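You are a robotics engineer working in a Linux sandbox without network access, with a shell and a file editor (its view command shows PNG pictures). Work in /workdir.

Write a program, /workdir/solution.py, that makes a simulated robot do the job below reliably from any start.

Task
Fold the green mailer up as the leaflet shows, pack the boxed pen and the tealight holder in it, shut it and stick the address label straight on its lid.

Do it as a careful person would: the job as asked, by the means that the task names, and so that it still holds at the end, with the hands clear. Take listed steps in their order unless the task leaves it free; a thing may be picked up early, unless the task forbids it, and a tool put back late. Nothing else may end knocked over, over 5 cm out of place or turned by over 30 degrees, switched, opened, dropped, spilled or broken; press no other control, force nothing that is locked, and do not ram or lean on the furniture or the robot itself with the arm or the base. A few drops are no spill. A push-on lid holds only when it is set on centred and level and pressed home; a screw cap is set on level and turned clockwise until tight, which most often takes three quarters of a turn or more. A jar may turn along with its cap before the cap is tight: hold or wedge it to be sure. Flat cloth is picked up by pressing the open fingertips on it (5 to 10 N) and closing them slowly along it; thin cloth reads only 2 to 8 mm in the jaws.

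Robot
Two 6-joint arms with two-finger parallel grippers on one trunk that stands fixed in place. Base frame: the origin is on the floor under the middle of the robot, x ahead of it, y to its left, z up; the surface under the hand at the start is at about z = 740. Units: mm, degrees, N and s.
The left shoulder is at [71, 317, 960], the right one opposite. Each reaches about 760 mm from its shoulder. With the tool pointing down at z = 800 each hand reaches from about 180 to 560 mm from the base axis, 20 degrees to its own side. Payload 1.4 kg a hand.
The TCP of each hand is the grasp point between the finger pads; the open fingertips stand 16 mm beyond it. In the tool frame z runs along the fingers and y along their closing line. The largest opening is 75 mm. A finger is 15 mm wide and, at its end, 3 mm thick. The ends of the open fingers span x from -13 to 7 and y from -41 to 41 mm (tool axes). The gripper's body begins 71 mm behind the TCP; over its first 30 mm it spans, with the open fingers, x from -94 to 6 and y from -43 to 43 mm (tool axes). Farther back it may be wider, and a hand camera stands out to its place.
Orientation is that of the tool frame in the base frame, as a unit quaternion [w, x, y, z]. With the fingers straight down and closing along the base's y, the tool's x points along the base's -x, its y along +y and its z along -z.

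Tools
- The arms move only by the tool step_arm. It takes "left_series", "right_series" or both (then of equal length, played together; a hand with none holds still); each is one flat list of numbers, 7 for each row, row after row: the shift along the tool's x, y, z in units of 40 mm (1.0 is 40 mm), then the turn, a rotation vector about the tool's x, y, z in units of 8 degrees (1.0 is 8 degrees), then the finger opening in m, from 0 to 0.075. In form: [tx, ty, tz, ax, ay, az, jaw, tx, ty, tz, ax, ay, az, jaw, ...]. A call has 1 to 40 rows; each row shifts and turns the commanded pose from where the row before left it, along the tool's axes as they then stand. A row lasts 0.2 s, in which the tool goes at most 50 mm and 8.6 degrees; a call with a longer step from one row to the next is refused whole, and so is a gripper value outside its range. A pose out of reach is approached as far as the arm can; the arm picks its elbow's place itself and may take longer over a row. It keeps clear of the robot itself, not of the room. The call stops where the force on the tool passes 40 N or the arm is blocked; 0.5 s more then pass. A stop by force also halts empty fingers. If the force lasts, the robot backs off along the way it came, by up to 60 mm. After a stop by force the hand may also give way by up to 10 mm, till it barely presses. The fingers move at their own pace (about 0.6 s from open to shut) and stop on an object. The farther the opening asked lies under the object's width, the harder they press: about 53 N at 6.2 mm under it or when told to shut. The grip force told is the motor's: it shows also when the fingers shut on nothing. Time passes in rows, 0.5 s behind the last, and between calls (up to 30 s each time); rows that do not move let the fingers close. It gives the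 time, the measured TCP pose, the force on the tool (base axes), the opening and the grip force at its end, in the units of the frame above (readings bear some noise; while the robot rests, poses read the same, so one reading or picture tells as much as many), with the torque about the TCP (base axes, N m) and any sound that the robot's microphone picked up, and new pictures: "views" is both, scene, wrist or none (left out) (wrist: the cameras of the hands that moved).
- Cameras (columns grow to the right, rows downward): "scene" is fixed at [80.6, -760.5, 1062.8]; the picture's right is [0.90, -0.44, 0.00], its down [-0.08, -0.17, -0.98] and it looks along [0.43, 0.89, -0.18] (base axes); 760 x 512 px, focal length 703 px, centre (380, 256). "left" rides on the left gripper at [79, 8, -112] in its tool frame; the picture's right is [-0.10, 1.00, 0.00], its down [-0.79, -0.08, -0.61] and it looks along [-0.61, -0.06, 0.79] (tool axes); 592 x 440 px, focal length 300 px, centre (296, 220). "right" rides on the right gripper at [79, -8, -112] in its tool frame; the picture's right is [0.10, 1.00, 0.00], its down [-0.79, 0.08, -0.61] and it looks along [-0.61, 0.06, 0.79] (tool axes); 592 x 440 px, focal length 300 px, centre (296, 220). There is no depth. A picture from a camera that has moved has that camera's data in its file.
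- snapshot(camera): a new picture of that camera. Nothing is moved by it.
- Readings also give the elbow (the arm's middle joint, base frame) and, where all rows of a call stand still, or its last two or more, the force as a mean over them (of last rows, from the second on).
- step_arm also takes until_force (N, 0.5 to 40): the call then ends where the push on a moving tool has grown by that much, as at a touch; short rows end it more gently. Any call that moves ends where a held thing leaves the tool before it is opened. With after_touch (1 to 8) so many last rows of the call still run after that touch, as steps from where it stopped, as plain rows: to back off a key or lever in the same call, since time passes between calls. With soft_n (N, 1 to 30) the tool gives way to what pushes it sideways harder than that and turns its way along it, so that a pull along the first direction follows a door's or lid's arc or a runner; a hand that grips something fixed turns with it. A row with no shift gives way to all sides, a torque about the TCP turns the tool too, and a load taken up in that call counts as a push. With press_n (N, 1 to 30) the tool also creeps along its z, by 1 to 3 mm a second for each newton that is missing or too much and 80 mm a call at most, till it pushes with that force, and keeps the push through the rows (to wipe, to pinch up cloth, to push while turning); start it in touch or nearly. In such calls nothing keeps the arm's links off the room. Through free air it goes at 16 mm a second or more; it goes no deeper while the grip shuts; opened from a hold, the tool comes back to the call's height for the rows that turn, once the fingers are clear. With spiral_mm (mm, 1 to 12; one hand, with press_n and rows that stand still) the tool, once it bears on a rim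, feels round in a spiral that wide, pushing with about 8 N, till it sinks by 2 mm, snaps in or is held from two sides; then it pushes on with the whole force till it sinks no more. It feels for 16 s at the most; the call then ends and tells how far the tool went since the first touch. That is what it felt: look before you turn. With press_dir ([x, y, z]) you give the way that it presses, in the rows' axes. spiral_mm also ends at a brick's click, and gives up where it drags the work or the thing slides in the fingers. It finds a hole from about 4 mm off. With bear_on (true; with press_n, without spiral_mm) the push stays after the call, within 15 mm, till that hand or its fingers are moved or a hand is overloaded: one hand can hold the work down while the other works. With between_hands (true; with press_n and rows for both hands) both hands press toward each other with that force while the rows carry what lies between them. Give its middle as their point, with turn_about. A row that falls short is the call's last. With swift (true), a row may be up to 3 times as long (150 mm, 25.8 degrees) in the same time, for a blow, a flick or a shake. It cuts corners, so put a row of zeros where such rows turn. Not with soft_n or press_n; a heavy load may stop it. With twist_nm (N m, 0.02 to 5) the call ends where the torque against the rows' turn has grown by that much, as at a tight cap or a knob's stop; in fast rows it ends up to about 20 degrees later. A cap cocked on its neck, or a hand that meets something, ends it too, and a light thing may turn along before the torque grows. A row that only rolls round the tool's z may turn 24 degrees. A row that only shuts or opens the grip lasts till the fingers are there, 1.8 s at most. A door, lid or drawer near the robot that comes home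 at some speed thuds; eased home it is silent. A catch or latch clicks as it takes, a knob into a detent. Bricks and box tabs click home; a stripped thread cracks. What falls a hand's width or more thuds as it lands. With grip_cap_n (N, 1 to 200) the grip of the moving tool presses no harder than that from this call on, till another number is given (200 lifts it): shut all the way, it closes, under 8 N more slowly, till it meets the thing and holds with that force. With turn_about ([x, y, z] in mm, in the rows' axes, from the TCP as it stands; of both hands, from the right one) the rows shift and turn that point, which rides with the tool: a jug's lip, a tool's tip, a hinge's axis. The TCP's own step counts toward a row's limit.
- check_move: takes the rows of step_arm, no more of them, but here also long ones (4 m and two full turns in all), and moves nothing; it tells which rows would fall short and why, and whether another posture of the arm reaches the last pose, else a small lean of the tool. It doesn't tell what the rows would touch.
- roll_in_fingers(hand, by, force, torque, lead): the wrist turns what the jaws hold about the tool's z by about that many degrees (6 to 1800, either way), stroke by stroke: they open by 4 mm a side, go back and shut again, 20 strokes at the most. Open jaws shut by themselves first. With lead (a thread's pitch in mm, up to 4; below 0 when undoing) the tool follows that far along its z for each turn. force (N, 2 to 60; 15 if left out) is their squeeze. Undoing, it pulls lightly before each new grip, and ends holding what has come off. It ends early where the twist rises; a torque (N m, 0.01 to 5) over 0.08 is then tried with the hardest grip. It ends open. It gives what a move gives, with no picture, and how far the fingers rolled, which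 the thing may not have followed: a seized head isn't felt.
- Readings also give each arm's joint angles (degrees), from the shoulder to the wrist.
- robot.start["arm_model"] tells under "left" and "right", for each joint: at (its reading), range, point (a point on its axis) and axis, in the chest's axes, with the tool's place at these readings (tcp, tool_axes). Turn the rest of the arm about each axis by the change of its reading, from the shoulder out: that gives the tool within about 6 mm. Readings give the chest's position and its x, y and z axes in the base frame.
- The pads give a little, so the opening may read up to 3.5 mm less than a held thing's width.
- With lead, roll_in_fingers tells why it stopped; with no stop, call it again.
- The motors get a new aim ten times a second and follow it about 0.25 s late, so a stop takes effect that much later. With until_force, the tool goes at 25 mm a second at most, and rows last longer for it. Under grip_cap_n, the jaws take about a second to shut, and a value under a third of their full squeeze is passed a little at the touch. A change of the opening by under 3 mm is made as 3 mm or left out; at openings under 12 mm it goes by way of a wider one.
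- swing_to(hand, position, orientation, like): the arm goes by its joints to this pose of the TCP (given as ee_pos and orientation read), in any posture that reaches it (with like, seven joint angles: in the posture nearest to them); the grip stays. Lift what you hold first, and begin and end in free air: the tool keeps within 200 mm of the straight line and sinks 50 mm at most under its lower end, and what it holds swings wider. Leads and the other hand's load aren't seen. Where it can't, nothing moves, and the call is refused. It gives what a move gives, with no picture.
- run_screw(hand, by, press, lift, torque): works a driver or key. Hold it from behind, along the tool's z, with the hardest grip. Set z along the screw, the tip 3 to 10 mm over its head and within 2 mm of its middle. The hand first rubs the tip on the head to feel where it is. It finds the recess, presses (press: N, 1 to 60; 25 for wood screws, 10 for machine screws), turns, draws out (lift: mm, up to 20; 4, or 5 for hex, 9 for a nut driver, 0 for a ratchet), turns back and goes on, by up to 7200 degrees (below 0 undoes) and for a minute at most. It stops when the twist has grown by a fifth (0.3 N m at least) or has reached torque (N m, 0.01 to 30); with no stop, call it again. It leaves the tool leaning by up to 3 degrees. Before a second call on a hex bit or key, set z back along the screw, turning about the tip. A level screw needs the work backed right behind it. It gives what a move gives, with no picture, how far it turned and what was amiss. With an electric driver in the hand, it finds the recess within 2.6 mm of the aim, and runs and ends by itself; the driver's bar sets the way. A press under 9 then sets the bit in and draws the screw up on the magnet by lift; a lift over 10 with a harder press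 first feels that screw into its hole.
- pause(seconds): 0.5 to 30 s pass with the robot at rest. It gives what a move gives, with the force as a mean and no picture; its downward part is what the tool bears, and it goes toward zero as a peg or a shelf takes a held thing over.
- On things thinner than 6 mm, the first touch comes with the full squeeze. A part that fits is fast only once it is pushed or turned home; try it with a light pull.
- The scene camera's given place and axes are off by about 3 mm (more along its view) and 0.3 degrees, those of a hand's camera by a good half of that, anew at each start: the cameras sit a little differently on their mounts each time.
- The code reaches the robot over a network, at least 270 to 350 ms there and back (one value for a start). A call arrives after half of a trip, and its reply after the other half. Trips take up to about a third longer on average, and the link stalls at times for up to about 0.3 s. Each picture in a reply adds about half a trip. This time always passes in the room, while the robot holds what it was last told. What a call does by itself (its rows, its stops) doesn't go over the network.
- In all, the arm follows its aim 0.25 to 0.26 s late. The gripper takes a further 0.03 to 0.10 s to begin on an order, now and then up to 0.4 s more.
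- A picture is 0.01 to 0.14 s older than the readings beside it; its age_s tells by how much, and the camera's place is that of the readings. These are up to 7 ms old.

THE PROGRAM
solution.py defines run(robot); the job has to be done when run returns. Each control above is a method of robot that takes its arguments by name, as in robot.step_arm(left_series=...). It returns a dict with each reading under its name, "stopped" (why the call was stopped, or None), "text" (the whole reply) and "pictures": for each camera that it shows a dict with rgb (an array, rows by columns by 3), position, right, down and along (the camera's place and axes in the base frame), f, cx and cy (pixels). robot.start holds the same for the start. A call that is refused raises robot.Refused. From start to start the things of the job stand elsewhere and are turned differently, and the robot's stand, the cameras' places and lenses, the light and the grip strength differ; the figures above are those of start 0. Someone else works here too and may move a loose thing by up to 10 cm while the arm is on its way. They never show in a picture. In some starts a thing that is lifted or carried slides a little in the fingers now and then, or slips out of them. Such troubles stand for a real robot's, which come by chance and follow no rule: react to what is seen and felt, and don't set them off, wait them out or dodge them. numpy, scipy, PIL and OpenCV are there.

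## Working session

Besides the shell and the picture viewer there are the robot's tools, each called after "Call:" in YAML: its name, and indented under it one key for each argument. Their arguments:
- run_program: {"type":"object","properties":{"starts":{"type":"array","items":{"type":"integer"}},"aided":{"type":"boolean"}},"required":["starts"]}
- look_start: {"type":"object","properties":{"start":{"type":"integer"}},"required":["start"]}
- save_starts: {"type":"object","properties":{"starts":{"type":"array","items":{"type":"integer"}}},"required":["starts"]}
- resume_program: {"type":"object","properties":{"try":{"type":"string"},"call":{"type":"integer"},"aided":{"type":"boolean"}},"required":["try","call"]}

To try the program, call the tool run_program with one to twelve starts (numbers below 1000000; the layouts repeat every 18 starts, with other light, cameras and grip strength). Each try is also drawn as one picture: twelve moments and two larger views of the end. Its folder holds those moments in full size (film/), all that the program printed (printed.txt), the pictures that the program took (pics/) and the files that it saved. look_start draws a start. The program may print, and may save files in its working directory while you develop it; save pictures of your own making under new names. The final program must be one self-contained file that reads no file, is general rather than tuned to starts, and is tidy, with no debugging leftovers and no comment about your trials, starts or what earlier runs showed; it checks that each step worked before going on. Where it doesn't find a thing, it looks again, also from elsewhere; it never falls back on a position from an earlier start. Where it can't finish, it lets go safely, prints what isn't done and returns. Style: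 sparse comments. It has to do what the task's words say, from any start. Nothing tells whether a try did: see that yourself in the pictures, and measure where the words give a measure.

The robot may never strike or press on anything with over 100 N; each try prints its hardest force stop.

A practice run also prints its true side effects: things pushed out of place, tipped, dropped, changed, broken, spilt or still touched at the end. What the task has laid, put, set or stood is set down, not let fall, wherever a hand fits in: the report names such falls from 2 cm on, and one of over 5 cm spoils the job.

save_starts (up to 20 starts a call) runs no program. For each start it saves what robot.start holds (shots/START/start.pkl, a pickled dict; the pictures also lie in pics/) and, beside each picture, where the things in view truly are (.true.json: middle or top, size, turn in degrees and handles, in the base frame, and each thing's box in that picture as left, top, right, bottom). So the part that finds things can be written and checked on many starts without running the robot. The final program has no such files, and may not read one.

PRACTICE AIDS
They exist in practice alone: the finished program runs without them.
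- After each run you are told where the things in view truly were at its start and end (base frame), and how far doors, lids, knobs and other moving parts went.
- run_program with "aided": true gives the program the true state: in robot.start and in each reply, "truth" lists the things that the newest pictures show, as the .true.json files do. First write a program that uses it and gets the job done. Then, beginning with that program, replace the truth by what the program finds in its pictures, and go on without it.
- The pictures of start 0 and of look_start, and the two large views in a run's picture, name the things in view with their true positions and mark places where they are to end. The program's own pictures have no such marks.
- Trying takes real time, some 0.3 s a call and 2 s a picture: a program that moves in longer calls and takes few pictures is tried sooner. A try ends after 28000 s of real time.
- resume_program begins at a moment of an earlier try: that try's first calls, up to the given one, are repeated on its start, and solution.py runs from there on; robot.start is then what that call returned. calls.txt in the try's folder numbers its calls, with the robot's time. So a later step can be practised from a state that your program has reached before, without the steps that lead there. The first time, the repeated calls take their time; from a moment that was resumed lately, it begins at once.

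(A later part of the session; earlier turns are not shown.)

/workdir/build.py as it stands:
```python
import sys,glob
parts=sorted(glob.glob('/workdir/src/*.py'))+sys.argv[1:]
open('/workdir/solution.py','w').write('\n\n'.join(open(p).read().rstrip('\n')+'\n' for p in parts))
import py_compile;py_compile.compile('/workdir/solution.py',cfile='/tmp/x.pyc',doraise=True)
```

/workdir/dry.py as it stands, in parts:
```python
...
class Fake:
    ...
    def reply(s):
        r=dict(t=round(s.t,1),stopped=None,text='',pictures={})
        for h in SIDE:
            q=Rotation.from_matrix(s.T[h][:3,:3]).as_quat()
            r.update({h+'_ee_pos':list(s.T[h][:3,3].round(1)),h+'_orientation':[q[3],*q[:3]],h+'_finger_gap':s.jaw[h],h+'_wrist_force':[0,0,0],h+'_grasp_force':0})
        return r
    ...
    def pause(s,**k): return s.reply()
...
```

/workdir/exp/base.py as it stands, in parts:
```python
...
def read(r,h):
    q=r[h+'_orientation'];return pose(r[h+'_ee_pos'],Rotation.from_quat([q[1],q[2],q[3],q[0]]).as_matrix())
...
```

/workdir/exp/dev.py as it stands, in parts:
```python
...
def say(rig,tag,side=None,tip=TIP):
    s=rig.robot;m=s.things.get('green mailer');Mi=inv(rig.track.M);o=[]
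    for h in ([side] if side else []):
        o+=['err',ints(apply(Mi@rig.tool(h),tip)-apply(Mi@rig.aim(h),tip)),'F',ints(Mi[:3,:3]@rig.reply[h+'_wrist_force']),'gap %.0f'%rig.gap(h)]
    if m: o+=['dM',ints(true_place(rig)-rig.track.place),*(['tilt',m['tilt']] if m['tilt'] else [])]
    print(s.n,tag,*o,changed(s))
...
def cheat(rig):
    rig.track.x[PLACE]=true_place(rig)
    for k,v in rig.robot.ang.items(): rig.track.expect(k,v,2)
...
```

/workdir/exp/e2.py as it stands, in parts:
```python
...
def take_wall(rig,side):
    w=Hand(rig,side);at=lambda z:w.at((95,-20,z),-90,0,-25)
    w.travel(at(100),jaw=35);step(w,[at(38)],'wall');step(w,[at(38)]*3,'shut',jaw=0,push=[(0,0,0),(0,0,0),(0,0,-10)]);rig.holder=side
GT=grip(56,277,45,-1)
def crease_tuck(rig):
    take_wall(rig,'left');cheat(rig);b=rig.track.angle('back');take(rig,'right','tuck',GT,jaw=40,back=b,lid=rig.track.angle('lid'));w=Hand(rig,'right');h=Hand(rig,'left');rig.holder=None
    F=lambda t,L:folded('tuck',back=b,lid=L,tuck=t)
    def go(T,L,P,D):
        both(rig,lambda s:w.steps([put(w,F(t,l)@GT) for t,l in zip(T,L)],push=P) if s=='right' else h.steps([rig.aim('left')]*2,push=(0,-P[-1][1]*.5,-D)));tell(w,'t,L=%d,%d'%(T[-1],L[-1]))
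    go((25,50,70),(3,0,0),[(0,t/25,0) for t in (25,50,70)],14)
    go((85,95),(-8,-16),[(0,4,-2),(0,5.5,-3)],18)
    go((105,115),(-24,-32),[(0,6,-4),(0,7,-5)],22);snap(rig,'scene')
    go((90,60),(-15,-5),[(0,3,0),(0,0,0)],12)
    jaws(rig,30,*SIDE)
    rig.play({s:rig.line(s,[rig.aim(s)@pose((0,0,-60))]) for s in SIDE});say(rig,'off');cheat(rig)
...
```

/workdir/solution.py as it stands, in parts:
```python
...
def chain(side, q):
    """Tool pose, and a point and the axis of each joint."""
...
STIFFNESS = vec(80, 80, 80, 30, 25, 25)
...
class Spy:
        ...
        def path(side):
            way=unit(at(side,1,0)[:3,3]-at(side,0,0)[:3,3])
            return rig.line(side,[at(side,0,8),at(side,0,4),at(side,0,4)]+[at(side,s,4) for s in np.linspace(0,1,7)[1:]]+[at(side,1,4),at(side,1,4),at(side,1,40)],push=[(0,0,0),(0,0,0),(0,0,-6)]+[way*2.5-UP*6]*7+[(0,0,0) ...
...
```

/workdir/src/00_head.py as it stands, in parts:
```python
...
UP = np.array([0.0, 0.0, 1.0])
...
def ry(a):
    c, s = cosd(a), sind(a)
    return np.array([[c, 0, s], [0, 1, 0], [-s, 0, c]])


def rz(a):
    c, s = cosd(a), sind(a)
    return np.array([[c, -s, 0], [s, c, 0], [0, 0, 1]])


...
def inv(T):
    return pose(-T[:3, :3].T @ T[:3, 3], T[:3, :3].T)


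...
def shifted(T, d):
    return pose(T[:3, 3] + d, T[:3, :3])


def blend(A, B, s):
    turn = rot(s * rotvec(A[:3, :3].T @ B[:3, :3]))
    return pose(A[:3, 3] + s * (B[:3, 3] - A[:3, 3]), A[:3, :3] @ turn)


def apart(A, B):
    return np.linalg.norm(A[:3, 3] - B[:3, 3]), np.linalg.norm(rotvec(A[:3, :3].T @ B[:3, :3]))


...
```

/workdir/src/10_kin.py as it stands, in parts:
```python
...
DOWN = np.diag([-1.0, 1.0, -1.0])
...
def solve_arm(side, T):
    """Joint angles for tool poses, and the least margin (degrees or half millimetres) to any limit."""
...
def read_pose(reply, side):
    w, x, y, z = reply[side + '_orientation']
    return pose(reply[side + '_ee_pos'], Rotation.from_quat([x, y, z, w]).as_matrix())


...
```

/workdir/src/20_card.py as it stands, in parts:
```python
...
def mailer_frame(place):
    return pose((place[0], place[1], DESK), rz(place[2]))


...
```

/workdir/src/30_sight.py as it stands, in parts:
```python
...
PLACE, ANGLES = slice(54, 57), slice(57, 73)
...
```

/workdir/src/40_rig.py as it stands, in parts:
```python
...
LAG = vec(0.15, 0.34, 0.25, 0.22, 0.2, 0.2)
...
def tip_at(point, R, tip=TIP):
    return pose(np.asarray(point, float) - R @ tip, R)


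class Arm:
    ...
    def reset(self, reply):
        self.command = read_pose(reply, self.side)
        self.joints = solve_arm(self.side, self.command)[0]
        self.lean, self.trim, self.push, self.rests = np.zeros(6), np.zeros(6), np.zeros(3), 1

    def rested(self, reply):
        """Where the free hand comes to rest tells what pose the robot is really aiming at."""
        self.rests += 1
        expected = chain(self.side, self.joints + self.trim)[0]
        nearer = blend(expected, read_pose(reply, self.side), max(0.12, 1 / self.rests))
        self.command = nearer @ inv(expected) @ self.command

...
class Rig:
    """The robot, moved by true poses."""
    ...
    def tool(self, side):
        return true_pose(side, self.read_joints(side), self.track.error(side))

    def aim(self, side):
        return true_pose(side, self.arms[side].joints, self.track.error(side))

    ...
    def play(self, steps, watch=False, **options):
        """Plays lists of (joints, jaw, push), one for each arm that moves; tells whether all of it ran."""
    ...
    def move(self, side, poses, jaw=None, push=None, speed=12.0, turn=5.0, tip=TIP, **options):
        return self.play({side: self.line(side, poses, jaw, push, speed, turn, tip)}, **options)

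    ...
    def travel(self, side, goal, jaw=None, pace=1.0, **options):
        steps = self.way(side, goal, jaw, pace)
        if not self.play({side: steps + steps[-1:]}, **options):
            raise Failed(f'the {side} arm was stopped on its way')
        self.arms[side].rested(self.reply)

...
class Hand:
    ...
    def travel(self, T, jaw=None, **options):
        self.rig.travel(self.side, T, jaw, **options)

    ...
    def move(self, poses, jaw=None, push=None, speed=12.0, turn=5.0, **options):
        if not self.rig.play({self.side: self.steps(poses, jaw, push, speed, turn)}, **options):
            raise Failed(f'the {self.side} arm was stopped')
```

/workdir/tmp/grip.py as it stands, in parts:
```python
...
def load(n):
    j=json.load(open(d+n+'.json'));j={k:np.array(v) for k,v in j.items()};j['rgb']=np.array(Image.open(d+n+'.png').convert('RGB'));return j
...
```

Call:
resume_program:
  try: "053_start3"
  call: 131
  aided: true

```text
start 3: the program ran to its end; ended at 424 s after 48 calls; force stops 0; side effects: none; picture: runs/056_start3/film.png
truly, at the start (base frame, mm): green mailer middle [384.0, -3.0, 741.0], turned -75.0 degrees; boxed pen middle [456.0, 402.0, 758.0], turned -58.0 degrees; green mailer inside top [387.0, -2.0, 743.0], turned -75.0 degrees; tealight holder middle [388.0, 339.0, 759.0], turned -60.0 degrees; address label middle [360.0, -433.0, 815.0], turned -111.0 degrees; green mailer right front ear middle [326.0, -144.0, 741.0], turned to -0.0 degrees (shut 90.0, open 0.0); green mailer front wall middle [294.0, -27.0, 741.0], turned to 0.0 degrees (shut 90.0, open 0.0); green mailer right outer wall middle [418.0, -131.0, 741.0], turned to -0.0 degrees (shut 90.0, open 0.0); green mailer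 left inner wall middle [330.0, 198.0, 741.0], turned to 0.0 degrees (shut 90.0, open 0.0); green mailer left wall top middle [339.0, 162.0, 741.0], turned to 0.0 degrees (shut 90.0, open 0.0); green mailer right wall top middle [428.0, -168.0, 741.0], turned to 0.0 degrees (shut 90.0, open 0.0); green mailer left outer wall middle [349.0, 126.0, 741.0], turned to -0.0 degrees (shut 90.0, open 0.0); green mailer right inner wall middle [437.0, -204.0, 741.0], turned to 0.0 degrees (shut 90.0, open 0.0); green mailer left back ear middle [441.0, 138.0, 741.0], turned to 0.0 degrees (shut 90.0, open 0.0); green mailer left front ear middle [263.0, 91.0, 741.0], turned to -0.0 degrees (shut 90.0, open 0.0); green mailer right back ear middle [504.0, -96.0, 741.0], turned to 0.0 degrees (shut 90.0, open 0.0)
truly, at the end (base frame, mm): green mailer middle [429.0, -9.0, 741.0], turned -92.0 degrees; boxed pen middle [439.0, -10.0, 752.0], turned -92.0 degrees; green mailer inside top [433.0, -9.0, 743.0], turned -92.0 degrees; tealight holder middle [405.0, -11.0, 765.0], turned -92.0 degrees; address label middle [360.0, -433.0, 815.0], turned -111.0 degrees; green mailer left wall top middle [432.0, 86.0, 811.0], turned to 79.4 degrees (shut 90.0, open 0.0); green mailer left front ear middle [399.0, 88.0, 775.0], turned to 89.5 degrees (shut 90.0, open 0.0); green mailer left inner wall middle [432.0, 83.0, 778.0], turned to 99.9 degrees (shut 90.0, open 0.0); green mailer left outer wall middle [433.0, 90.0, 776.0], turned to 89.7 degrees (shut 90.0, open 0.0); green mailer left lid wing middle [498.0, 101.0, 868.0], turned to 1.1 degrees (shut 90.0, open 0.0); green mailer left back ear middle [465.0, 85.0, 775.0], turned to 89.5 degrees (shut 90.0, open 0.0); green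 mailer tuck flap middle [475.0, -11.0, 943.0], turned to 58.5 degrees (shut 90.0, open 0.0); green mailer front wall middle [369.0, -6.0, 776.0], turned to 89.2 degrees (shut 90.0, open 0.0); green mailer right lid wing middle [490.0, -124.0, 868.0], turned to -0.9 degrees (shut 90.0, open 0.0); green mailer lid middle [494.0, -11.0, 868.0], turned to -5.8 degrees (shut 90.0, open 0.0); green mailer right wall top middle [425.0, -104.0, 811.0], turned to 81.3 degrees (shut 90.0, open 0.0)
truly, parts that move: green mailer right front ear turns from 90 (shut) to 0 (open) degrees: -0 at the start, -0 to 89.5 on the way, 89.5 at the end; green mailer front wall turns from 90 (shut) to 0 (open) degrees: 0 at the start, 0 to 89.2 on the way, 89.2 at the end; green mailer right outer wall turns from 90 (shut) to 0 (open) degrees: -0 at the start, -0 to 89.6 on the way, 89.6 at the end; green mailer left inner wall turns from 90 (shut) to 0 (open) degrees: 0 at the start, 0 to 100.8 on the way, 99.9 at the end; green mailer left wall top turns from 90 (shut) to 0 (open) degrees: 0 at the start, 0 to 80.1 on the way, 79.4 at the end; green mailer right wall top turns from 90 (shut) to 0 (open) degrees: 0 at the start, 0 to 81.3 on the way, 81.3 at the end; green mailer left outer wall turns from 90 (shut) to 0 (open) degrees: -0 at the start, -0 to 89.7 on the way, 89.7 at the end; green mailer right inner wall turns from 90 (shut) to 0 (open) degrees: 0 at the start, 0 to 98 on the way, 98 at the end
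resume 321.4_[2 off 0.2
137 down err 1,3,7 F 0,0,2 gap 68 dM 0,0,0 Rfe=89 front=88 Ro=89 Li=99 Lt=79 Rt=81 Lo=89 Ri=98 Lbe=89 Lfe=89 Rbe=89 back=88
139 up err -4,3,14 F 0,-1,-2 gap 41 dM 0,0,0 
    boxed pen [-0.5 10.  32. ] 1.0 1
145 set err 0,0,4 F -3,-3,3 gap 41 dM 0,0,0 
146 open err 2,2,6 F -2,-3,0 gap 50 dM 0,0,0 
    boxed pen [ 0.5  9.  12. ] 0.0 0
147 up err 5,5,12 F -1,-1,-1 gap 50 dM 0,0,0 
149 before err 5,8,17 F 0,0,1 gap 0 dM 0,0,0 
150 pushed err 3,7,22 F 1,2,-1 gap 0 dM 0,0,0 
    boxed pen [ 0.5  9.  12. ] 0.0 0
== pen done: call 150 t 361
156 down err -1,2,5 F 0,-4,2 gap 75 dM 0,0,0 
158 up err -4,2,11 F 1,4,-2 gap 55 dM 0,0,0 
    tealight holder [ -1.8 -22.1  37. ] 0.0 1
164 set err 3,4,21 F -4,-4,10 gap 55 dM 0,0,0 
166 open err 4,3,12 F 1,1,-2 gap 68 dM 0,0,0 
    tealight holder [  3.1 -21.9  26. ] 0.0 34
    boxed pen [ 0.5 10.  12. ] 0.0 0
== tealight done: call 166 t 396
168 wall err 5,6,14 F -1,-2,1 gap 35 dM 0,0,0 
169 shut err 2,4,11 F 0,0,12 gap 9 dM 0,-3,1 
171 in err 0,-1,-1 F 0,3,1 gap 40 dM 0,0,-1 
172 shut err -1,-1,0 F -1,2,1 gap 2 dM 0,0,-1 
173 t,L=70,0 err 3,3,-1 F 0,-1,5 gap 2 dM 0,0,-1 tuck=68
174 t,L=95,-16 err 5,4,0 F 0,-5,4 gap 2 dM 0,0,0 lid=-13 tuck=93
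175 t,L=115,-32 err 6,5,2 F 0,-4,5 gap 2 dM 1,0,0 lid=-23 tuck=112
177 t,L=60,-5 err 2,1,0 F -1,0,-1 gap 2 dM 1,0,0 lid=-4 tuck=58
179 off dM 1,0,0 lid=-5
== crease_tuck done: call 179 t 424
ERROR Failed('the left arm does not reach there') crease_wings:1227 travel:830 travel:795 way:786 route:749
```

```bash
cd /workdir && cat tmp/lag.py | head -40; sed -n 130,150p runs/056_start3/calls.txt | cut -c1-200
```

```text
import sys,pickle;sys.path.insert(0,'/workdir')
from solution import *
np.set_printoptions(precision=2,suppress=True,linewidth=220)
for s in (3,9):
  m,log=pickle.load(open(f'runs/004_start{s}/log.pkl','rb'))
  for a,b in list(zip(log[:-1],log[1:]))[:20]:
    h=b['hand']
    if a['hand']!=h: continue
    qc=solve_arm(h,b['cmd'])[0];qp=solve_arm(h,blend(a['cmd'],b['cmd'],.9))[0];q=solve_arm(h,read(b,h))[0]
    print(s,h[0],'last',(qc-qp).round(1),'err',q-qc,(read(b,h)-b['cmd'])[:3,3].round(1),b[h+'_wrist_force'])
130 318.4 s step_arm
131 321.4 s step_arm
132 323.7 s step_arm
133 325.4 s step_arm
134 326.5 s step_arm
135 327.5 s step_arm
136 328.6 s step_arm
137 330.3 s step_arm
138 334.1 s step_arm
139 336.2 s step_arm
140 341.6 s step_arm
141 343.9 s step_arm
142 344.9 s step_arm
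143 346.1 s step_arm
144 347.2 s step_arm
145 349.3 s step_arm
146 350.8 s step_arm
147 352.2 s step_arm
148 354.1 s step_arm
149 356.2 s step_arm
150 361.1 s step_arm
```

```bash
cd /workdir && cat > exp/e4.py <<'E'
def run(robot):
    global LAG
    np.set_printoptions(precision=2,suppress=True,linewidth=220)
    rig=Rig(robot);h='left';arm=rig.arms[h];LAG=LAG*0;Arm.rested=lambda *a:None
    rig.track.x[PLACE]=(900,0,-90)
    def rep(tag): 
        T=read_pose(rig.reply,h);print('%-10s'%tag,solve_arm(h,T)[0]-solve_arm(h,arm.command)[0],(T-arm.command)[:3,3].round(1),rig.reply[h+'_wrist_force'])
    P=lambda x,y,z:tip_at((x,y,z),rz(-20)@ry(-15)@DOWN)
    rig.travel(h,P(400,100,900),jaw=0);rep('travel')
    for k,(z,sp) in enumerate(((800,12),(900,12),(800,40),(900,40),(800,5),(830,5),(800,12))):
        rig.move(h,[P(400,100,z)],speed=sp);rep('z%d s%d'%(z,sp))
        if k<2: rig.reply=robot.pause(seconds=2);rep('pause')
    for x in (330,400,470,400): rig.move(h,[P(x,100,800)]);rep('x%d'%x)
    for F in (10,25):
        rig.move(h,[P(400,100,760),P(400,100,743),P(400,100,743)],push=[(0,0,0),(0,0,0),(0,0,-F)]);rep('press %d'%F)
        rig.move(h,[P(400,100,743)]);rep('again')
        rig.move('right',[shifted(rig.aim('right'),UP*10)]);rep('other')
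        rig.move(h,[P(400,100,743),P(400,100,800)],push=(0,0,0));rep('up')
        rig.move(h,[P(400,100,900)]);rep('up');rig.move(h,[P(400,100,800)]);rep('down')
    for j in (75,0,75): rig.move(h,[P(400,100,800)]*4,jaw=j);rep('jaw')
    for k in range(3):
        rig.travel(h,tip_at((400,400,850),rz(90)@ry(20)@rz(180)@DOWN),jaw=0);rep('travel');rig.travel(h,P(400,100,800));rep('back')
E
python3 build.py exp/dev.py exp/e4.py
```

```text
(no output)
```

Call:
run_program:
  starts: [3]

```text
start 3: the program ran to its end; ended at 87 s after 35 calls; force stops 0; side effects: none; picture: runs/057_start3/film.png
truly, at the start (base frame, mm): green mailer middle [384.0, -3.0, 741.0], turned -75.0 degrees; boxed pen middle [456.0, 402.0, 758.0], turned -58.0 degrees; green mailer inside top [387.0, -2.0, 743.0], turned -75.0 degrees; tealight holder middle [388.0, 339.0, 759.0], turned -60.0 degrees; address label middle [360.0, -433.0, 815.0], turned -111.0 degrees; green mailer right front ear middle [326.0, -144.0, 741.0], turned to -0.0 degrees (shut 90.0, open 0.0); green mailer front wall middle [294.0, -27.0, 741.0], turned to 0.0 degrees (shut 90.0, open 0.0); green mailer right outer wall middle [418.0, -131.0, 741.0], turned to -0.0 degrees (shut 90.0, open 0.0); green mailer left inner wall middle [330.0, 198.0, 741.0], turned to 0.0 degrees (shut 90.0, open 0.0); green mailer left wall top middle [339.0, 162.0, 741.0], turned to 0.0 degrees (shut 90.0, open 0.0); green mailer right wall top middle [428.0, -168.0, 741.0], turned to 0.0 degrees (shut 90.0, open 0.0); green mailer left outer wall middle [349.0, 126.0, 741.0], turned to -0.0 degrees (shut 90.0, open 0.0); green mailer right inner wall middle [437.0, -204.0, 741.0], turned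 to 0.0 degrees (shut 90.0, open 0.0); green mailer left back ear middle [441.0, 138.0, 741.0], turned to 0.0 degrees (shut 90.0, open 0.0); green mailer left front ear middle [263.0, 91.0, 741.0], turned to -0.0 degrees (shut 90.0, open 0.0); green mailer right back ear middle [504.0, -96.0, 741.0], turned to 0.0 degrees (shut 90.0, open 0.0)
truly, at the end (base frame, mm): green mailer middle [384.0, -3.0, 742.0], turned -75.0 degrees; boxed pen middle [456.0, 402.0, 758.0], turned -58.0 degrees; green mailer inside top [387.0, -2.0, 743.0], turned -75.0 degrees; tealight holder middle [388.0, 339.0, 759.0], turned -60.0 degrees; address label middle [360.0, -433.0, 815.0], turned -111.0 degrees; green mailer left outer wall middle [349.0, 126.0, 742.0], turned to 0.1 degrees (shut 90.0, open 0.0); green mailer left back ear middle [441.0, 138.0, 742.0], turned to 0.1 degrees (shut 90.0, open 0.0); green mailer left wall top middle [340.0, 162.0, 742.0], turned to -0.0 degrees (shut 90.0, open 0.0); green mailer back wall middle [474.0, 21.0, 742.0], turned to 0.0 degrees (shut 90.0, open 0.0); green mailer left inner wall middle [330.0, 198.0, 742.0], turned to -0.0 degrees (shut 90.0, open 0.0); green mailer left front ear middle [263.0, 91.0, 742.0], turned to 0.1 degrees (shut 90.0, open 0.0); green mailer left lid wing middle [534.0, 154.0, 742.0], turned to 0.1 degrees (shut 90.0, open 0.0); green mailer front wall middle [294.0, -27.0, 742.0], turned to 0.0 degrees (shut 90.0, open 0.0); green mailer lid middle [563.0, 45.0, 742.0], turned to -0.0 degrees (shut 90.0, open 0.0); green mailer right back ear middle [504.0, -96.0, 742.0], turned to -0.0 degrees (shut 90.0, open 0.0); green mailer right front ear middle [326.0, -144.0, 742.0], turned to -0.0 degrees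 (shut 90.0, open 0.0)
truly, parts that move: green mailer right front ear turns from 90 (shut) to 0 (open) degrees: -0 at the start, -0 to -0 on the way, -0 at the end; green mailer front wall turns from 90 (shut) to 0 (open) degrees: 0 at the start, 0 to 0 on the way, 0 at the end; green mailer right outer wall turns from 90 (shut) to 0 (open) degrees: -0 at the start, -0 to -0 on the way, 0 at the end; green mailer left inner wall turns from 90 (shut) to 0 (open) degrees: 0 at the start, 0 to 0 on the way, -0 at the end; green mailer left wall top turns from 90 (shut) to 0 (open) degrees: 0 at the start, 0 to 0 on the way, -0 at the end; green mailer right wall top turns from 90 (shut) to 0 (open) degrees: 0 at the start, 0 to 0 on the way, -0 at the end; green mailer left outer wall turns from 90 (shut) to 0 (open) degrees: -0 at the start, -0 to 0.1 on the way, 0.1 at the end; green mailer right inner wall turns from 90 (shut) to 0 (open) degrees: 0 at the start, 0 to 0 on the way, -0 at the end
0.39 -0.02  0.16 -0.15  0.24] [-0.3 -1.4  2.6] [0.0, 0.2, 1.0]
z900 s40   [-0.01  0.21  0.5  -0.12 -0.24  0.19] [-2.3  0.3 -3.6] [1.4, 0.1, -2.0]
z800 s5    [-0.08 -0.48 -0.12  0.36 -0.14  0.35] [-0.2 -1.3  3.5] [-2.1, 1.1, 1.4]
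z830 s5    [ 0.14  0.49  0.03  0.18 -0.3   0.19] [-1.7  0.9 -3.3] [-0.5, -0.1, -2.1]
z800 s12   [-0.02 -0.37 -0.17  0.41 -0.19  0.3 ] [-0.2 -1.   3. ] [-0.4, 0.2, 2.1]
x330       [ 0.19  0.41 -0.14  0.17 -0.31 -0.11] [-0.5  0.7 -1.7] [3.3, -1.4, -0.7]
x400       [-0.01 -0.36  0.45 -0.28  0.32  0.34] [-0.4  0.9  0.6] [-4.3, 1.9, 0.0]
x470       [-0.09 -0.71  0.87 -0.26  0.3   0.42] [-2.1  0.8  1.6] [-9.7, 3.6, 0.4]
x400       [ 0.11  0.42 -0.09  0.04 -0.18  0.07] [-0.5  0.4 -2.3] [6.3, -2.8, -2.2]
press 10   [ 0.08 -2.49 -1.2  -0.08 -0.12  0.01] [15.9 -9.2 19.5] [2.2, -1.0, 10.6]
again      [ 0.08 -2.5  -1.21 -0.06 -0.12  0.01] [15.9 -9.2 19.6] [1.6, -0.9, 10.6]
other      [ 0.08 -2.5  -1.21 -0.06 -0.12  0.01] [15.9 -9.2 19.6] [2.1, -0.6, 10.7]
up         [ 0.01  0.61  0.05  0.01 -0.03  0.16] [-1.7  0.8 -4.1] [0.1, 0.4, -0.8]
up         [ 0.14  0.7  -0.14  0.21 -0.1   0.03] [-0.3  0.9 -3.9] [-2.2, 1.0, -3.2]
down       [-0.04 -0.05 -0.57  0.62 -0.15  0.07] [ 0.6 -1.3  2.5] [2.2, -0.9, 0.6]
press 25   [ 0.05 -6.56 -3.06 -1.22  0.08  0.11] [ 47.  -27.2  47.3] [-3.8, 1.1, 24.7]
again      [-0.07 -6.57 -3.07 -1.19  0.1   0.12] [ 46.6 -27.9  47.4] [-1.9, 0.5, 25.5]
other      [-0.07 -6.57 -3.07 -1.19  0.1   0.12] [ 46.6 -27.9  47.4] [-2.7, 0.6, 25.8]
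up         [-0.03  0.2   0.56 -0.45 -0.01  0.18] [-2.1  0.8 -3.4] [-0.8, 0.4, -1.7]
up         [ 0.01  0.23  0.53 -0.35 -0.07  0.04] [-1.3  0.5 -3.8] [-0.2, 1.2, -2.4]
down       [-0.07 -0.48  0.16  0.01 -0.01  0.19] [-0.2 -0.7  2.5] [-0.2, -0.5, -0.5]
jaw        [ 0.01 -0.06 -0.01  0.23 -0.08  0.15] [-0.8  0.1  0.4] [-0.7, -0.3, -0.3]
jaw        [-0.02 -0.13  0.11  0.07 -0.03  0.17] [-0.8  0.   0.4] [0.2, -0.2, 1.0]
jaw        [-0.02 -0.12  0.12  0.05 -0.03  0.17] [-0.8  0.   0.3] [-0.3, -1.0, 0.1]
travel     [ 0.06  0.14  0.4  -0.3   0.23  0.16] [-1.7  0.6 -2.5] [2.3, 0.1, -0.1]
back       [ 0.11 -0.67  0.45  0.28 -0.35 -0.17] [-2.2  1.1  2.4] [3.0, -0.7, 1.3]
travel     [ 0.12 -0.16  0.86 -0.57  0.27  0.29] [-2.9  0.7 -2.6] [-4.1, -2.3, -2.1]
back       [-0.26 -0.66  0.17  0.25 -0.17 -0.05] [-1.6 -1.7  3.5] [-3.4, 2.3, 0.9]
travel     [-0.11 -0.11  0.63 -0.23  0.16  0.32] [-2.6 -1.  -1.9] [-4.5, -3.0, -1.6]
back       [-0.16 -0.85  0.45 -0.1  -0.19  0.07] [-1.2 -1.3  3.7] [0.1, 0.1, 1.6]
```

```bash
cd /workdir && head -7 runs/057_start3/printed.txt; sed -n 24,32p runs/057_start3/calls.txt; grep -h "!" runs/0{39,41,42,43,49,53}_start3/printed.txt | cut -c1-150
```

```text
travel     [ 0.17 -0.19 -0.05  0.24 -0.16  0.23] [-0.3  0.7  1.4] [3.1, -2.0, 1.3]
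z800 s12   [ 0.25 -0.47 -0.11  0.33 -0.19  0.26] [0.9 0.5 3.4] [0.0, -0.6, 3.3]
pause      [ 0.03 -0.53 -0.07  0.36 -0.15  0.35] [ 0.  -0.6  3.6] [-0.4, 0.2, 0.9]
z900 s12   [ 0.02  0.48  0.21 -0.1  -0.26  0.06] [-1.2 -0.1 -4. ] [-3.2, 1.9, -3.4]
pause      [ 0.05  0.49  0.11 -0.01 -0.25  0.14] [-1.   0.  -3.6] [0.1, 0.1, -1.0]
z800 s40   [-0.1  -0.39 -0.02  0.16 -0.15  0.24] [-0.3 -1.4  2.6] [0.0, 0.2, 1.0]
z900 s40   [-0.01  0.21  0.5  -0.12 -0.24  0.19] [-2.3  0.3 -3.6] [1.4, 0.1, -2.0]
24 53.1 s step_arm
25 55.8 s step_arm
26 58.4 s step_arm
27 61.1 s step_arm
28 63.8 s step_arm
29 67.2 s step_arm
30 70.6 s step_arm
31 73.9 s step_arm
32 77.2 s step_arm
   ! 105 stopped in row 9 (left hand): the held thing left the tool; the comman FL [-0.3, 0.6, -1.0] FR [-0.1, 1.0, 0.5]
   ! 103 stopped in row 2 (left hand): the held thing left the tool; the comman FL [0.2, 0.5, 0.1] FR [0.1, 0.1, 0.3]
   ! 105 stopped in row 2 (left hand): the held thing left the tool; the comman FL [-0.3, 0.1, -0.5] FR [-0.5, 0.4, 0.5]
   ! 102 heard: click, click
   ! 124 stopped in row 9 (right hand): the held thing left the tool;
   ! 126 heard: click, click
```

```bash
cd /workdir && grep -h "the comman" runs/*/printed.txt | cut -c1-250 | awk '{print length($0), $0}' | sort -rn | head -3; cat > exp/e4.py <<'E'
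def run(robot):
    global LAG
    np.set_printoptions(precision=1,suppress=True,linewidth=220)
    rig=Rig(robot);h='left';arm=rig.arms[h];LAG=LAG*0;Arm.rested=lambda *a:None
    rig.track.x[PLACE]=(900,0,-90)
    def rep(tag): 
        T=read_pose(rig.reply,h);print('%s'%tag,(T-arm.command)[:3,3].round(1),end='; ')
    P=lambda x,y,z:tip_at((x,y,z),rz(-20)@ry(-15)@DOWN)
    rig.travel(h,P(400,100,900),jaw=0)
    def jw(*J): rig.play({h:[(arm.joints,j,np.zeros(3)) for j in J]})
    for k,(pre,J) in enumerate(((0,[0]*8),(0,[15,15]),(0,[15,0,0]),(40,[40]*8),(40,[45,40]),(40,[55,40]),(40,[75,75,75]),(75,[60,75]),(75,[0,0,0,0]),(0,[75]*4))):
        rig.move(h,[P(400,100,800+60*(k%2))],jaw=pre);rep('moved');jw(*J);rep('%d>%s'%(pre,J[:3]));print()
E
python3 build.py exp/dev.py exp/e4.py
```

```text
250    ! 57 stopped in row 5 (right hand): the force on the tool passed its limit at 40 N (the readings are from after the stop); the commanded pose is now the measured one stops so far: 1, the hardest at 40 N stopped in row 5 (right hand): the force on 
250    ! 35 stopped in row 9 (right hand): the force on the tool passed its limit at 40 N (the readings are from after the stop); the commanded pose is now the measured one stops so far: 1, the hardest at 40 N stopped in row 9 (right hand): the force on 
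250    ! 26 stopped in row 14 (right hand): the force on the tool passed its limit at 40 N (the readings are from after the stop); the commanded pose is now the measured one stops so far: 1, the hardest at 40 N stopped in row 14 (right hand): the force o
```

Call:
run_program:
  starts: [3]

```text
start 3: the program ran to its end; ended at 41 s after 21 calls; force stops 0; side effects: none; picture: runs/058_start3/film.png
truly, at the start (base frame, mm): green mailer middle [384.0, -3.0, 741.0], turned -75.0 degrees; boxed pen middle [456.0, 402.0, 758.0], turned -58.0 degrees; green mailer inside top [387.0, -2.0, 743.0], turned -75.0 degrees; tealight holder middle [388.0, 339.0, 759.0], turned -60.0 degrees; address label middle [360.0, -433.0, 815.0], turned -111.0 degrees; green mailer right front ear middle [326.0, -144.0, 741.0], turned to -0.0 degrees (shut 90.0, open 0.0); green mailer front wall middle [294.0, -27.0, 741.0], turned to 0.0 degrees (shut 90.0, open 0.0); green mailer right outer wall middle [418.0, -131.0, 741.0], turned to -0.0 degrees (shut 90.0, open 0.0); green mailer left inner wall middle [330.0, 198.0, 741.0], turned to 0.0 degrees (shut 90.0, open 0.0); green mailer left wall top middle [339.0, 162.0, 741.0], turned to 0.0 degrees (shut 90.0, open 0.0); green mailer right wall top middle [428.0, -168.0, 741.0], turned to 0.0 degrees (shut 90.0, open 0.0); green mailer left outer wall middle [349.0, 126.0, 741.0], turned to -0.0 degrees (shut 90.0, open 0.0); green mailer right inner wall middle [437.0, -204.0, 741.0], turned to 0.0 degrees (shut 90.0, open 0.0); green mailer left back ear middle [441.0, 138.0, 741.0], turned to 0.0 degrees (shut 90.0, open 0.0); green mailer left front ear middle [263.0, 91.0, 741.0], turned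 to -0.0 degrees (shut 90.0, open 0.0); green mailer right back ear middle [504.0, -96.0, 741.0], turned to 0.0 degrees (shut 90.0, open 0.0)
truly, at the end (base frame, mm): green mailer middle [384.0, -3.0, 741.0], turned -75.0 degrees; boxed pen middle [456.0, 402.0, 758.0], turned -58.0 degrees; green mailer inside top [387.0, -2.0, 743.0], turned -75.0 degrees; tealight holder middle [388.0, 339.0, 759.0], turned -60.0 degrees; address label middle [360.0, -433.0, 815.0], turned -111.0 degrees; green mailer left outer wall middle [349.0, 126.0, 741.0], turned to -0.0 degrees (shut 90.0, open 0.0); green mailer left back ear middle [441.0, 138.0, 741.0], turned to 0.0 degrees (shut 90.0, open 0.0); green mailer left wall top middle [339.0, 162.0, 741.0], turned to 0.0 degrees (shut 90.0, open 0.0); green mailer back wall middle [474.0, 21.0, 741.0], turned to -0.0 degrees (shut 90.0, open 0.0); green mailer left inner wall middle [330.0, 198.0, 741.0], turned to 0.0 degrees (shut 90.0, open 0.0); green mailer left front ear middle [263.0, 91.0, 741.0], turned to -0.0 degrees (shut 90.0, open 0.0); green mailer left lid wing middle [534.0, 154.0, 741.0], turned to 0.0 degrees (shut 90.0, open 0.0); green mailer front wall middle [294.0, -27.0, 741.0], turned to 0.0 degrees (shut 90.0, open 0.0); green mailer right front ear middle [326.0, -144.0, 741.0], turned to -0.0 degrees (shut 90.0, open 0.0); green mailer lid middle [563.0, 45.0, 741.0], turned to -0.0 degrees (shut 90.0, open 0.0); green mailer right outer wall middle [418.0, -131.0, 741.0], turned to -0.0 degrees (shut 90.0, open 0.0)
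truly, parts that move: green mailer right front ear turns from 90 (shut) to 0 (open) degrees: -0 at the start, -0 to -0 on the way, -0 at the end; green mailer front wall turns from 90 (shut) to 0 (open) degrees: 0 at the start, 0 to 0 on the way, 0 at the end; green mailer right outer wall turns from 90 (shut) to 0 (open) degrees: -0 at the start, -0 to -0 on the way, -0 at the end; green mailer left inner wall turns from 90 (shut) to 0 (open) degrees: 0 at the start, 0 to 0 on the way, 0 at the end; green mailer left wall top turns from 90 (shut) to 0 (open) degrees: 0 at the start, 0 to 0 on the way, 0 at the end; green mailer right wall top turns from 90 (shut) to 0 (open) degrees: 0 at the start, 0 to 0 on the way, 0 at the end; green mailer left outer wall turns from 90 (shut) to 0 (open) degrees: -0 at the start, -0 to -0 on the way, -0 at the end; green mailer right inner wall turns from 90 (shut) to 0 (open) degrees: 0 at the start, 0 to 0 on the way, 0 at the end
moved [0.9 0.5 3.4]; 0>[0, 0, 0] [ 0.  -0.6  3.7]; 
moved [-1.3  1.1 -3.9]; 0>[15, 15] [-1.4  0.7 -3.4]; 
moved [ 0.7 -0.8  3. ]; 0>[15, 0, 0] [ 0.5 -0.3  1.8]; 
moved [-1.1  0.9 -3.6]; 40>[40, 40, 40] [-1.1  0.9 -3.7]; 
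moved [ 0.4 -0.2  2.8]; 40>[45, 40] [ 0.2 -0.8  3.2]; 
moved [-1.5  0.7 -3.2]; 40>[55, 40] [-1.4  0.7 -2.7]; 
moved [ 0.6 -0.6  2.6]; 40>[75, 75, 75] [ 0.4 -0.4  1.4]; 
moved [-1.9  1.2 -4.2]; 75>[60, 75] [-1.5  0.7 -2.9]; 
moved [-0.1  0.   2.8]; 75>[0, 0, 0] [-0.2 -0.1  1.8]; 
moved [-2.1  0.5 -3.7]; 0>[75, 75, 75] [-1.8  0.8 -3.8];
```

```bash
cd /workdir && cat > tmp/wr.py <<'E'
import sys,pickle;sys.path.insert(0,'/workdir')
from solution import *
np.set_printoptions(precision=2,suppress=True,linewidth=220)
for s in (1,3,9):
  m,log=pickle.load(open(f'runs/004_start{s}/log.pkl','rb'));D=[];Q=[]
  for b in log:
    h=b['hand'];T=read_pose(b,h)
    qc=solve_arm(h,b['cmd'])[0];q=solve_arm(h,T)[0];_,pts,ax=chain(h,q)
    tau=np.cross(ax,T[:3,3]-pts)@b[h+'_wrist_force']/1000+ax@b[h+'_wrist_torque']
    if np.abs(q-qc).max()<3: D.append(q-qc);Q.append(np.degrees(tau/STIFFNESS))
  D=np.array(D);Q=np.array(Q);print(s,len(D),'sdD',D.std(0),'sdQ',Q.std(0),'slope',(D*Q).sum(0)/(Q*Q).sum(0),'res',(D-Q).std(0),'mean',(D-Q).mean(0))
E
python3 tmp/wr.py
```

```text
1 28 sdD [0.13 0.35 0.3  0.26 0.22 0.31] sdQ [0.2  0.28 0.72 1.41 0.35 0.28] slope [ 0.14 -0.33  0.16 -0.06  0.14 -0.05] res [0.21 0.5  0.63 1.52 0.37 0.42] mean [-0.05 -0.11  0.26  0.39  0.04  0.16]
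3 28 sdD [0.16 0.44 0.48 0.38 0.27 0.29] sdQ [0.29 0.36 0.89 1.78 0.32 0.28] slope [-0.11 -0.05  0.11 -0.01  0.07  0.29] res [0.36 0.58 0.92 1.83 0.41 0.34] mean [-0.   -0.07  0.05 -0.21  0.01 -0.08]
9 28 sdD [0.19 0.45 0.52 0.44 0.24 0.27] sdQ [0.24 0.42 0.85 1.71 0.3  0.29] slope [ 0.19 -0.29  0.2  -0.06 -0.11  0.08] res [0.27 0.7  0.84 1.86 0.42 0.34] mean [-0.07  0.01 -0.06 -0.07 -0.1  -0.22]
```

```bash
cd /workdir && python3 - <<'E'
s=open('src/40_rig.py').read()
s=s.replace("np.zeros(6), np.zeros(6), np.zeros(3), 1\n","np.zeros(6), np.zeros(6), np.zeros(3), 0.2\n")
s=s.replace("""        expected = chain(self.side, self.joints + self.trim)[0]
        nearer = blend(expected, read_pose(reply, self.side), max(0.12, 1 / self.rests))
""","""        expected, found = chain(self.side, self.joints + self.trim)[0], read_pose(reply, self.side)
        nearer = blend(expected, found, max(0.15, 1 / self.rests, 1 - 3 / (apart(expected, found)[0] + 0.1)))
""")
open('src/40_rig.py','w').write(s)
s=open('exp/e2.py').read()
s=s.replace("""def crease_tuck(rig):
    take_wall(rig,'left');cheat(rig);""","""def carry(rig,side,goal):
    rig.holder=None;M=rig.track.M;T=rig.tool(side);N=mailer_frame(goal)@inv(M)@T
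    rig.move(side,[T,shifted(T,UP*6),shifted(N,UP*6),N,N],push=[(0,0,0)]*4+[(0,0,-10)]);cheat(rig);say(rig,'carried');print(rig.track.place)
def crease_tuck(rig):
    take_wall(rig,'left');cheat(rig);carry(rig,'left',(388,0,-90));""")
open('exp/e2.py','w').write(s)
E
python3 build.py exp/dev.py exp/e2.py
```

```text
(no output)
```

Call:
resume_program:
  try: "053_start3"
  call: 131
  aided: true

```text
start 3: the program ran to its end; ended at 444 s after 52 calls; force stops 0; side effects: ml box right dust is still touched; ml box left dust is still touched; ml box flap is still touched; picture: runs/059_start3/film.png
truly, at the start (base frame, mm): green mailer middle [384.0, -3.0, 741.0], turned -75.0 degrees; boxed pen middle [456.0, 402.0, 758.0], turned -58.0 degrees; green mailer inside top [387.0, -2.0, 743.0], turned -75.0 degrees; tealight holder middle [388.0, 339.0, 759.0], turned -60.0 degrees; address label middle [360.0, -433.0, 815.0], turned -111.0 degrees; green mailer right front ear middle [326.0, -144.0, 741.0], turned to -0.0 degrees (shut 90.0, open 0.0); green mailer front wall middle [294.0, -27.0, 741.0], turned to 0.0 degrees (shut 90.0, open 0.0); green mailer right outer wall middle [418.0, -131.0, 741.0], turned to -0.0 degrees (shut 90.0, open 0.0); green mailer left inner wall middle [330.0, 198.0, 741.0], turned to 0.0 degrees (shut 90.0, open 0.0); green mailer left wall top middle [339.0, 162.0, 741.0], turned to 0.0 degrees (shut 90.0, open 0.0); green mailer right wall top middle [428.0, -168.0, 741.0], turned to 0.0 degrees (shut 90.0, open 0.0); green mailer left outer wall middle [349.0, 126.0, 741.0], turned to -0.0 degrees (shut 90.0, open 0.0); green mailer right inner wall middle [437.0, -204.0, 741.0],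 turned to 0.0 degrees (shut 90.0, open 0.0); green mailer left back ear middle [441.0, 138.0, 741.0], turned to 0.0 degrees (shut 90.0, open 0.0); green mailer left front ear middle [263.0, 91.0, 741.0], turned to -0.0 degrees (shut 90.0, open 0.0); green mailer right back ear middle [504.0, -96.0, 741.0], turned to 0.0 degrees (shut 90.0, open 0.0)
truly, at the end (base frame, mm): green mailer middle [368.0, 5.0, 742.0], turned -91.0 degrees; boxed pen middle [451.0, 403.0, 758.0], turned -59.0 degrees; green mailer inside top [372.0, 5.0, 743.0], turned -91.0 degrees; tealight holder middle [348.0, 7.0, 753.0], turned -92.0 degrees; address label middle [360.0, -433.0, 815.0], turned -111.0 degrees; green mailer right lid wing middle [409.0, -90.0, 871.0], turned to 72.4 degrees (shut 90.0, open 0.0); green mailer left lid wing middle [412.0, 98.0, 871.0], turned to 74.6 degrees (shut 90.0, open 0.0); green mailer right wall top middle [367.0, -90.0, 811.0], turned to 81.3 degrees (shut 90.0, open 0.0); green mailer left wall top middle [369.0, 100.0, 811.0], turned to 79.2 degrees (shut 90.0, open 0.0); green mailer tuck flap middle [420.0, 4.0, 945.0], turned to 55.3 degrees (shut 90.0, open 0.0); green mailer lid middle [435.0, 4.0, 867.0], turned to -8.6 degrees (shut 90.0, open 0.0); green mailer right inner wall middle [367.0, -86.0, 778.0], turned to 98.0 degrees (shut 90.0, open 0.0); green mailer right outer wall middle [366.0, -93.0, 776.0], turned to 89.7 degrees (shut 90.0, open 0.0); green mailer left inner wall middle [369.0, 97.0, 778.0], turned to 100.1 degrees (shut 90.0, open 0.0); green mailer left back ear middle [402.0, 100.0, 774.0], turned to 89.5 degrees (shut 90.0, open 0.0); green mailer left outer wall middle [369.0, 104.0, 776.0], turned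 to 89.7 degrees (shut 90.0, open 0.0)
truly, parts that move: green mailer right front ear turns from 90 (shut) to 0 (open) degrees: -0 at the start, -0 to 89.5 on the way, 89.5 at the end; green mailer front wall turns from 90 (shut) to 0 (open) degrees: 0 at the start, 0 to 89.3 on the way, 89.3 at the end; green mailer right outer wall turns from 90 (shut) to 0 (open) degrees: -0 at the start, -0 to 89.7 on the way, 89.7 at the end; green mailer left inner wall turns from 90 (shut) to 0 (open) degrees: 0 at the start, 0 to 100.5 on the way, 100.1 at the end; green mailer left wall top turns from 90 (shut) to 0 (open) degrees: 0 at the start, 0 to 80 on the way, 79.2 at the end; green mailer right wall top turns from 90 (shut) to 0 (open) degrees: 0 at the start, 0 to 81.3 on the way, 81.3 at the end; green mailer left outer wall turns from 90 (shut) to 0 (open) degrees: -0 at the start, -0 to 90.3 on the way, 89.7 at the end; green mailer right inner wall turns from 90 (shut) to 0 (open) degrees: 0 at the start, 0 to 98 on the way, 98 at the end
resume 321.4_[2 off 0.2
135 down err 0,1,6 F -1,-2,5 gap 68 dM 0,0,0 Rfe=89 front=88 Ro=89 Li=99 Lt=79 Rt=81 Lo=89 Ri=98 Lbe=89 Lfe=89 Rbe=89 back=88
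   ! 137 stopped in row 6 (left hand): the held thing left the tool; 
138 up err 0,1,0 F -1,0,2 gap 0 dM 0,0,0 
    boxed pen [-409.6    1.6   18. ] 34.0 0
144 set err 0,-2,-2 F -4,-6,4 gap 0 dM 0,0,0 
145 open err 4,9,5 F 4,5,-2 gap 50 dM -8,-3,1 lid=-2
    boxed pen [-412.8   16.6   18. ] 33.0 0
146 up err -1,2,2 F -2,-1,-3 gap 50 dM -8,-3,1 
148 before err 0,0,-1 F 0,0,2 gap 0 dM -8,-3,1 
149 pushed err -2,-1,-3 F -1,-3,-3 gap 0 dM -8,-3,1 
    boxed pen [-412.8   16.6   18. ] 33.0 0
== pen done: call 149 t 362
153 down err -1,0,0 F 1,0,2 gap 75 dM 0,0,0 
155 up err 0,-1,-1 F 0,0,-2 gap 55 dM 0,0,0 
    tealight holder [ -0.4 -18.   41. ] 0.0 1
161 set err 0,-3,-2 F -3,-3,4 gap 55 dM 0,0,0 
163 open err 0,0,-1 F 0,0,-1 gap 68 dM 0,0,0 
    tealight holder [ -1.3 -19.1  13. ] 0.0 0
    boxed pen [-412.8   16.6   18. ] 33.0 0
== tealight done: call 163 t 394
165 wall err 0,-2,-1 F 0,1,1 gap 35 dM 0,0,0 
166 shut err -1,-3,-3 F 2,2,14 gap 8 dM 0,1,0 
167 carried dM 0,0,0 
[387.1   1.7 -90. ]
169 in err 0,1,-2 F 2,-7,-2 gap 40 dM 0,0,0 
170 shut err 1,2,-3 F 0,3,2 gap 2 dM 0,0,0 
   ! 171 the left forearm leant on something, up to 5 N
171 t,L=70,0 err 3,4,-1 F 1,-1,4 gap 2 dM 0,0,0 lid=1 tuck=68
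172 t,L=95,-16 err 6,6,-1 F 1,-4,4 gap 2 dM 0,0,0 back=86 lid=-11 tuck=93
173 t,L=115,-32 err 6,7,1 F 0,-3,6 gap 2 dM 1,0,0 back=85 lid=-24 tuck=113
175 t,L=60,-5 err 3,3,-1 F -1,0,0 gap 2 dM 1,0,0 back=89 lid=-3 tuck=57
177 off dM 1,0,0 lid=-6
== crease_tuck done: call 177 t 426
181 shut err 1,0,-2 F 1,0,-1 gap 2 dM -2,-1,1 
182 w=60 err 1,0,-1 F 2,2,1 gap 2 dM 0,-1,1 Lw=58 lid=-1 Rw=59
   ! 183 stopped in row 10 (left hand): the arm was blocked (arm near FL [2.4, 5.6, 1.4] FR [1.4, -5.7, 1.5] stops so far: 1
ERROR Failed('stopped') crease_wings:1233 both:1036
```

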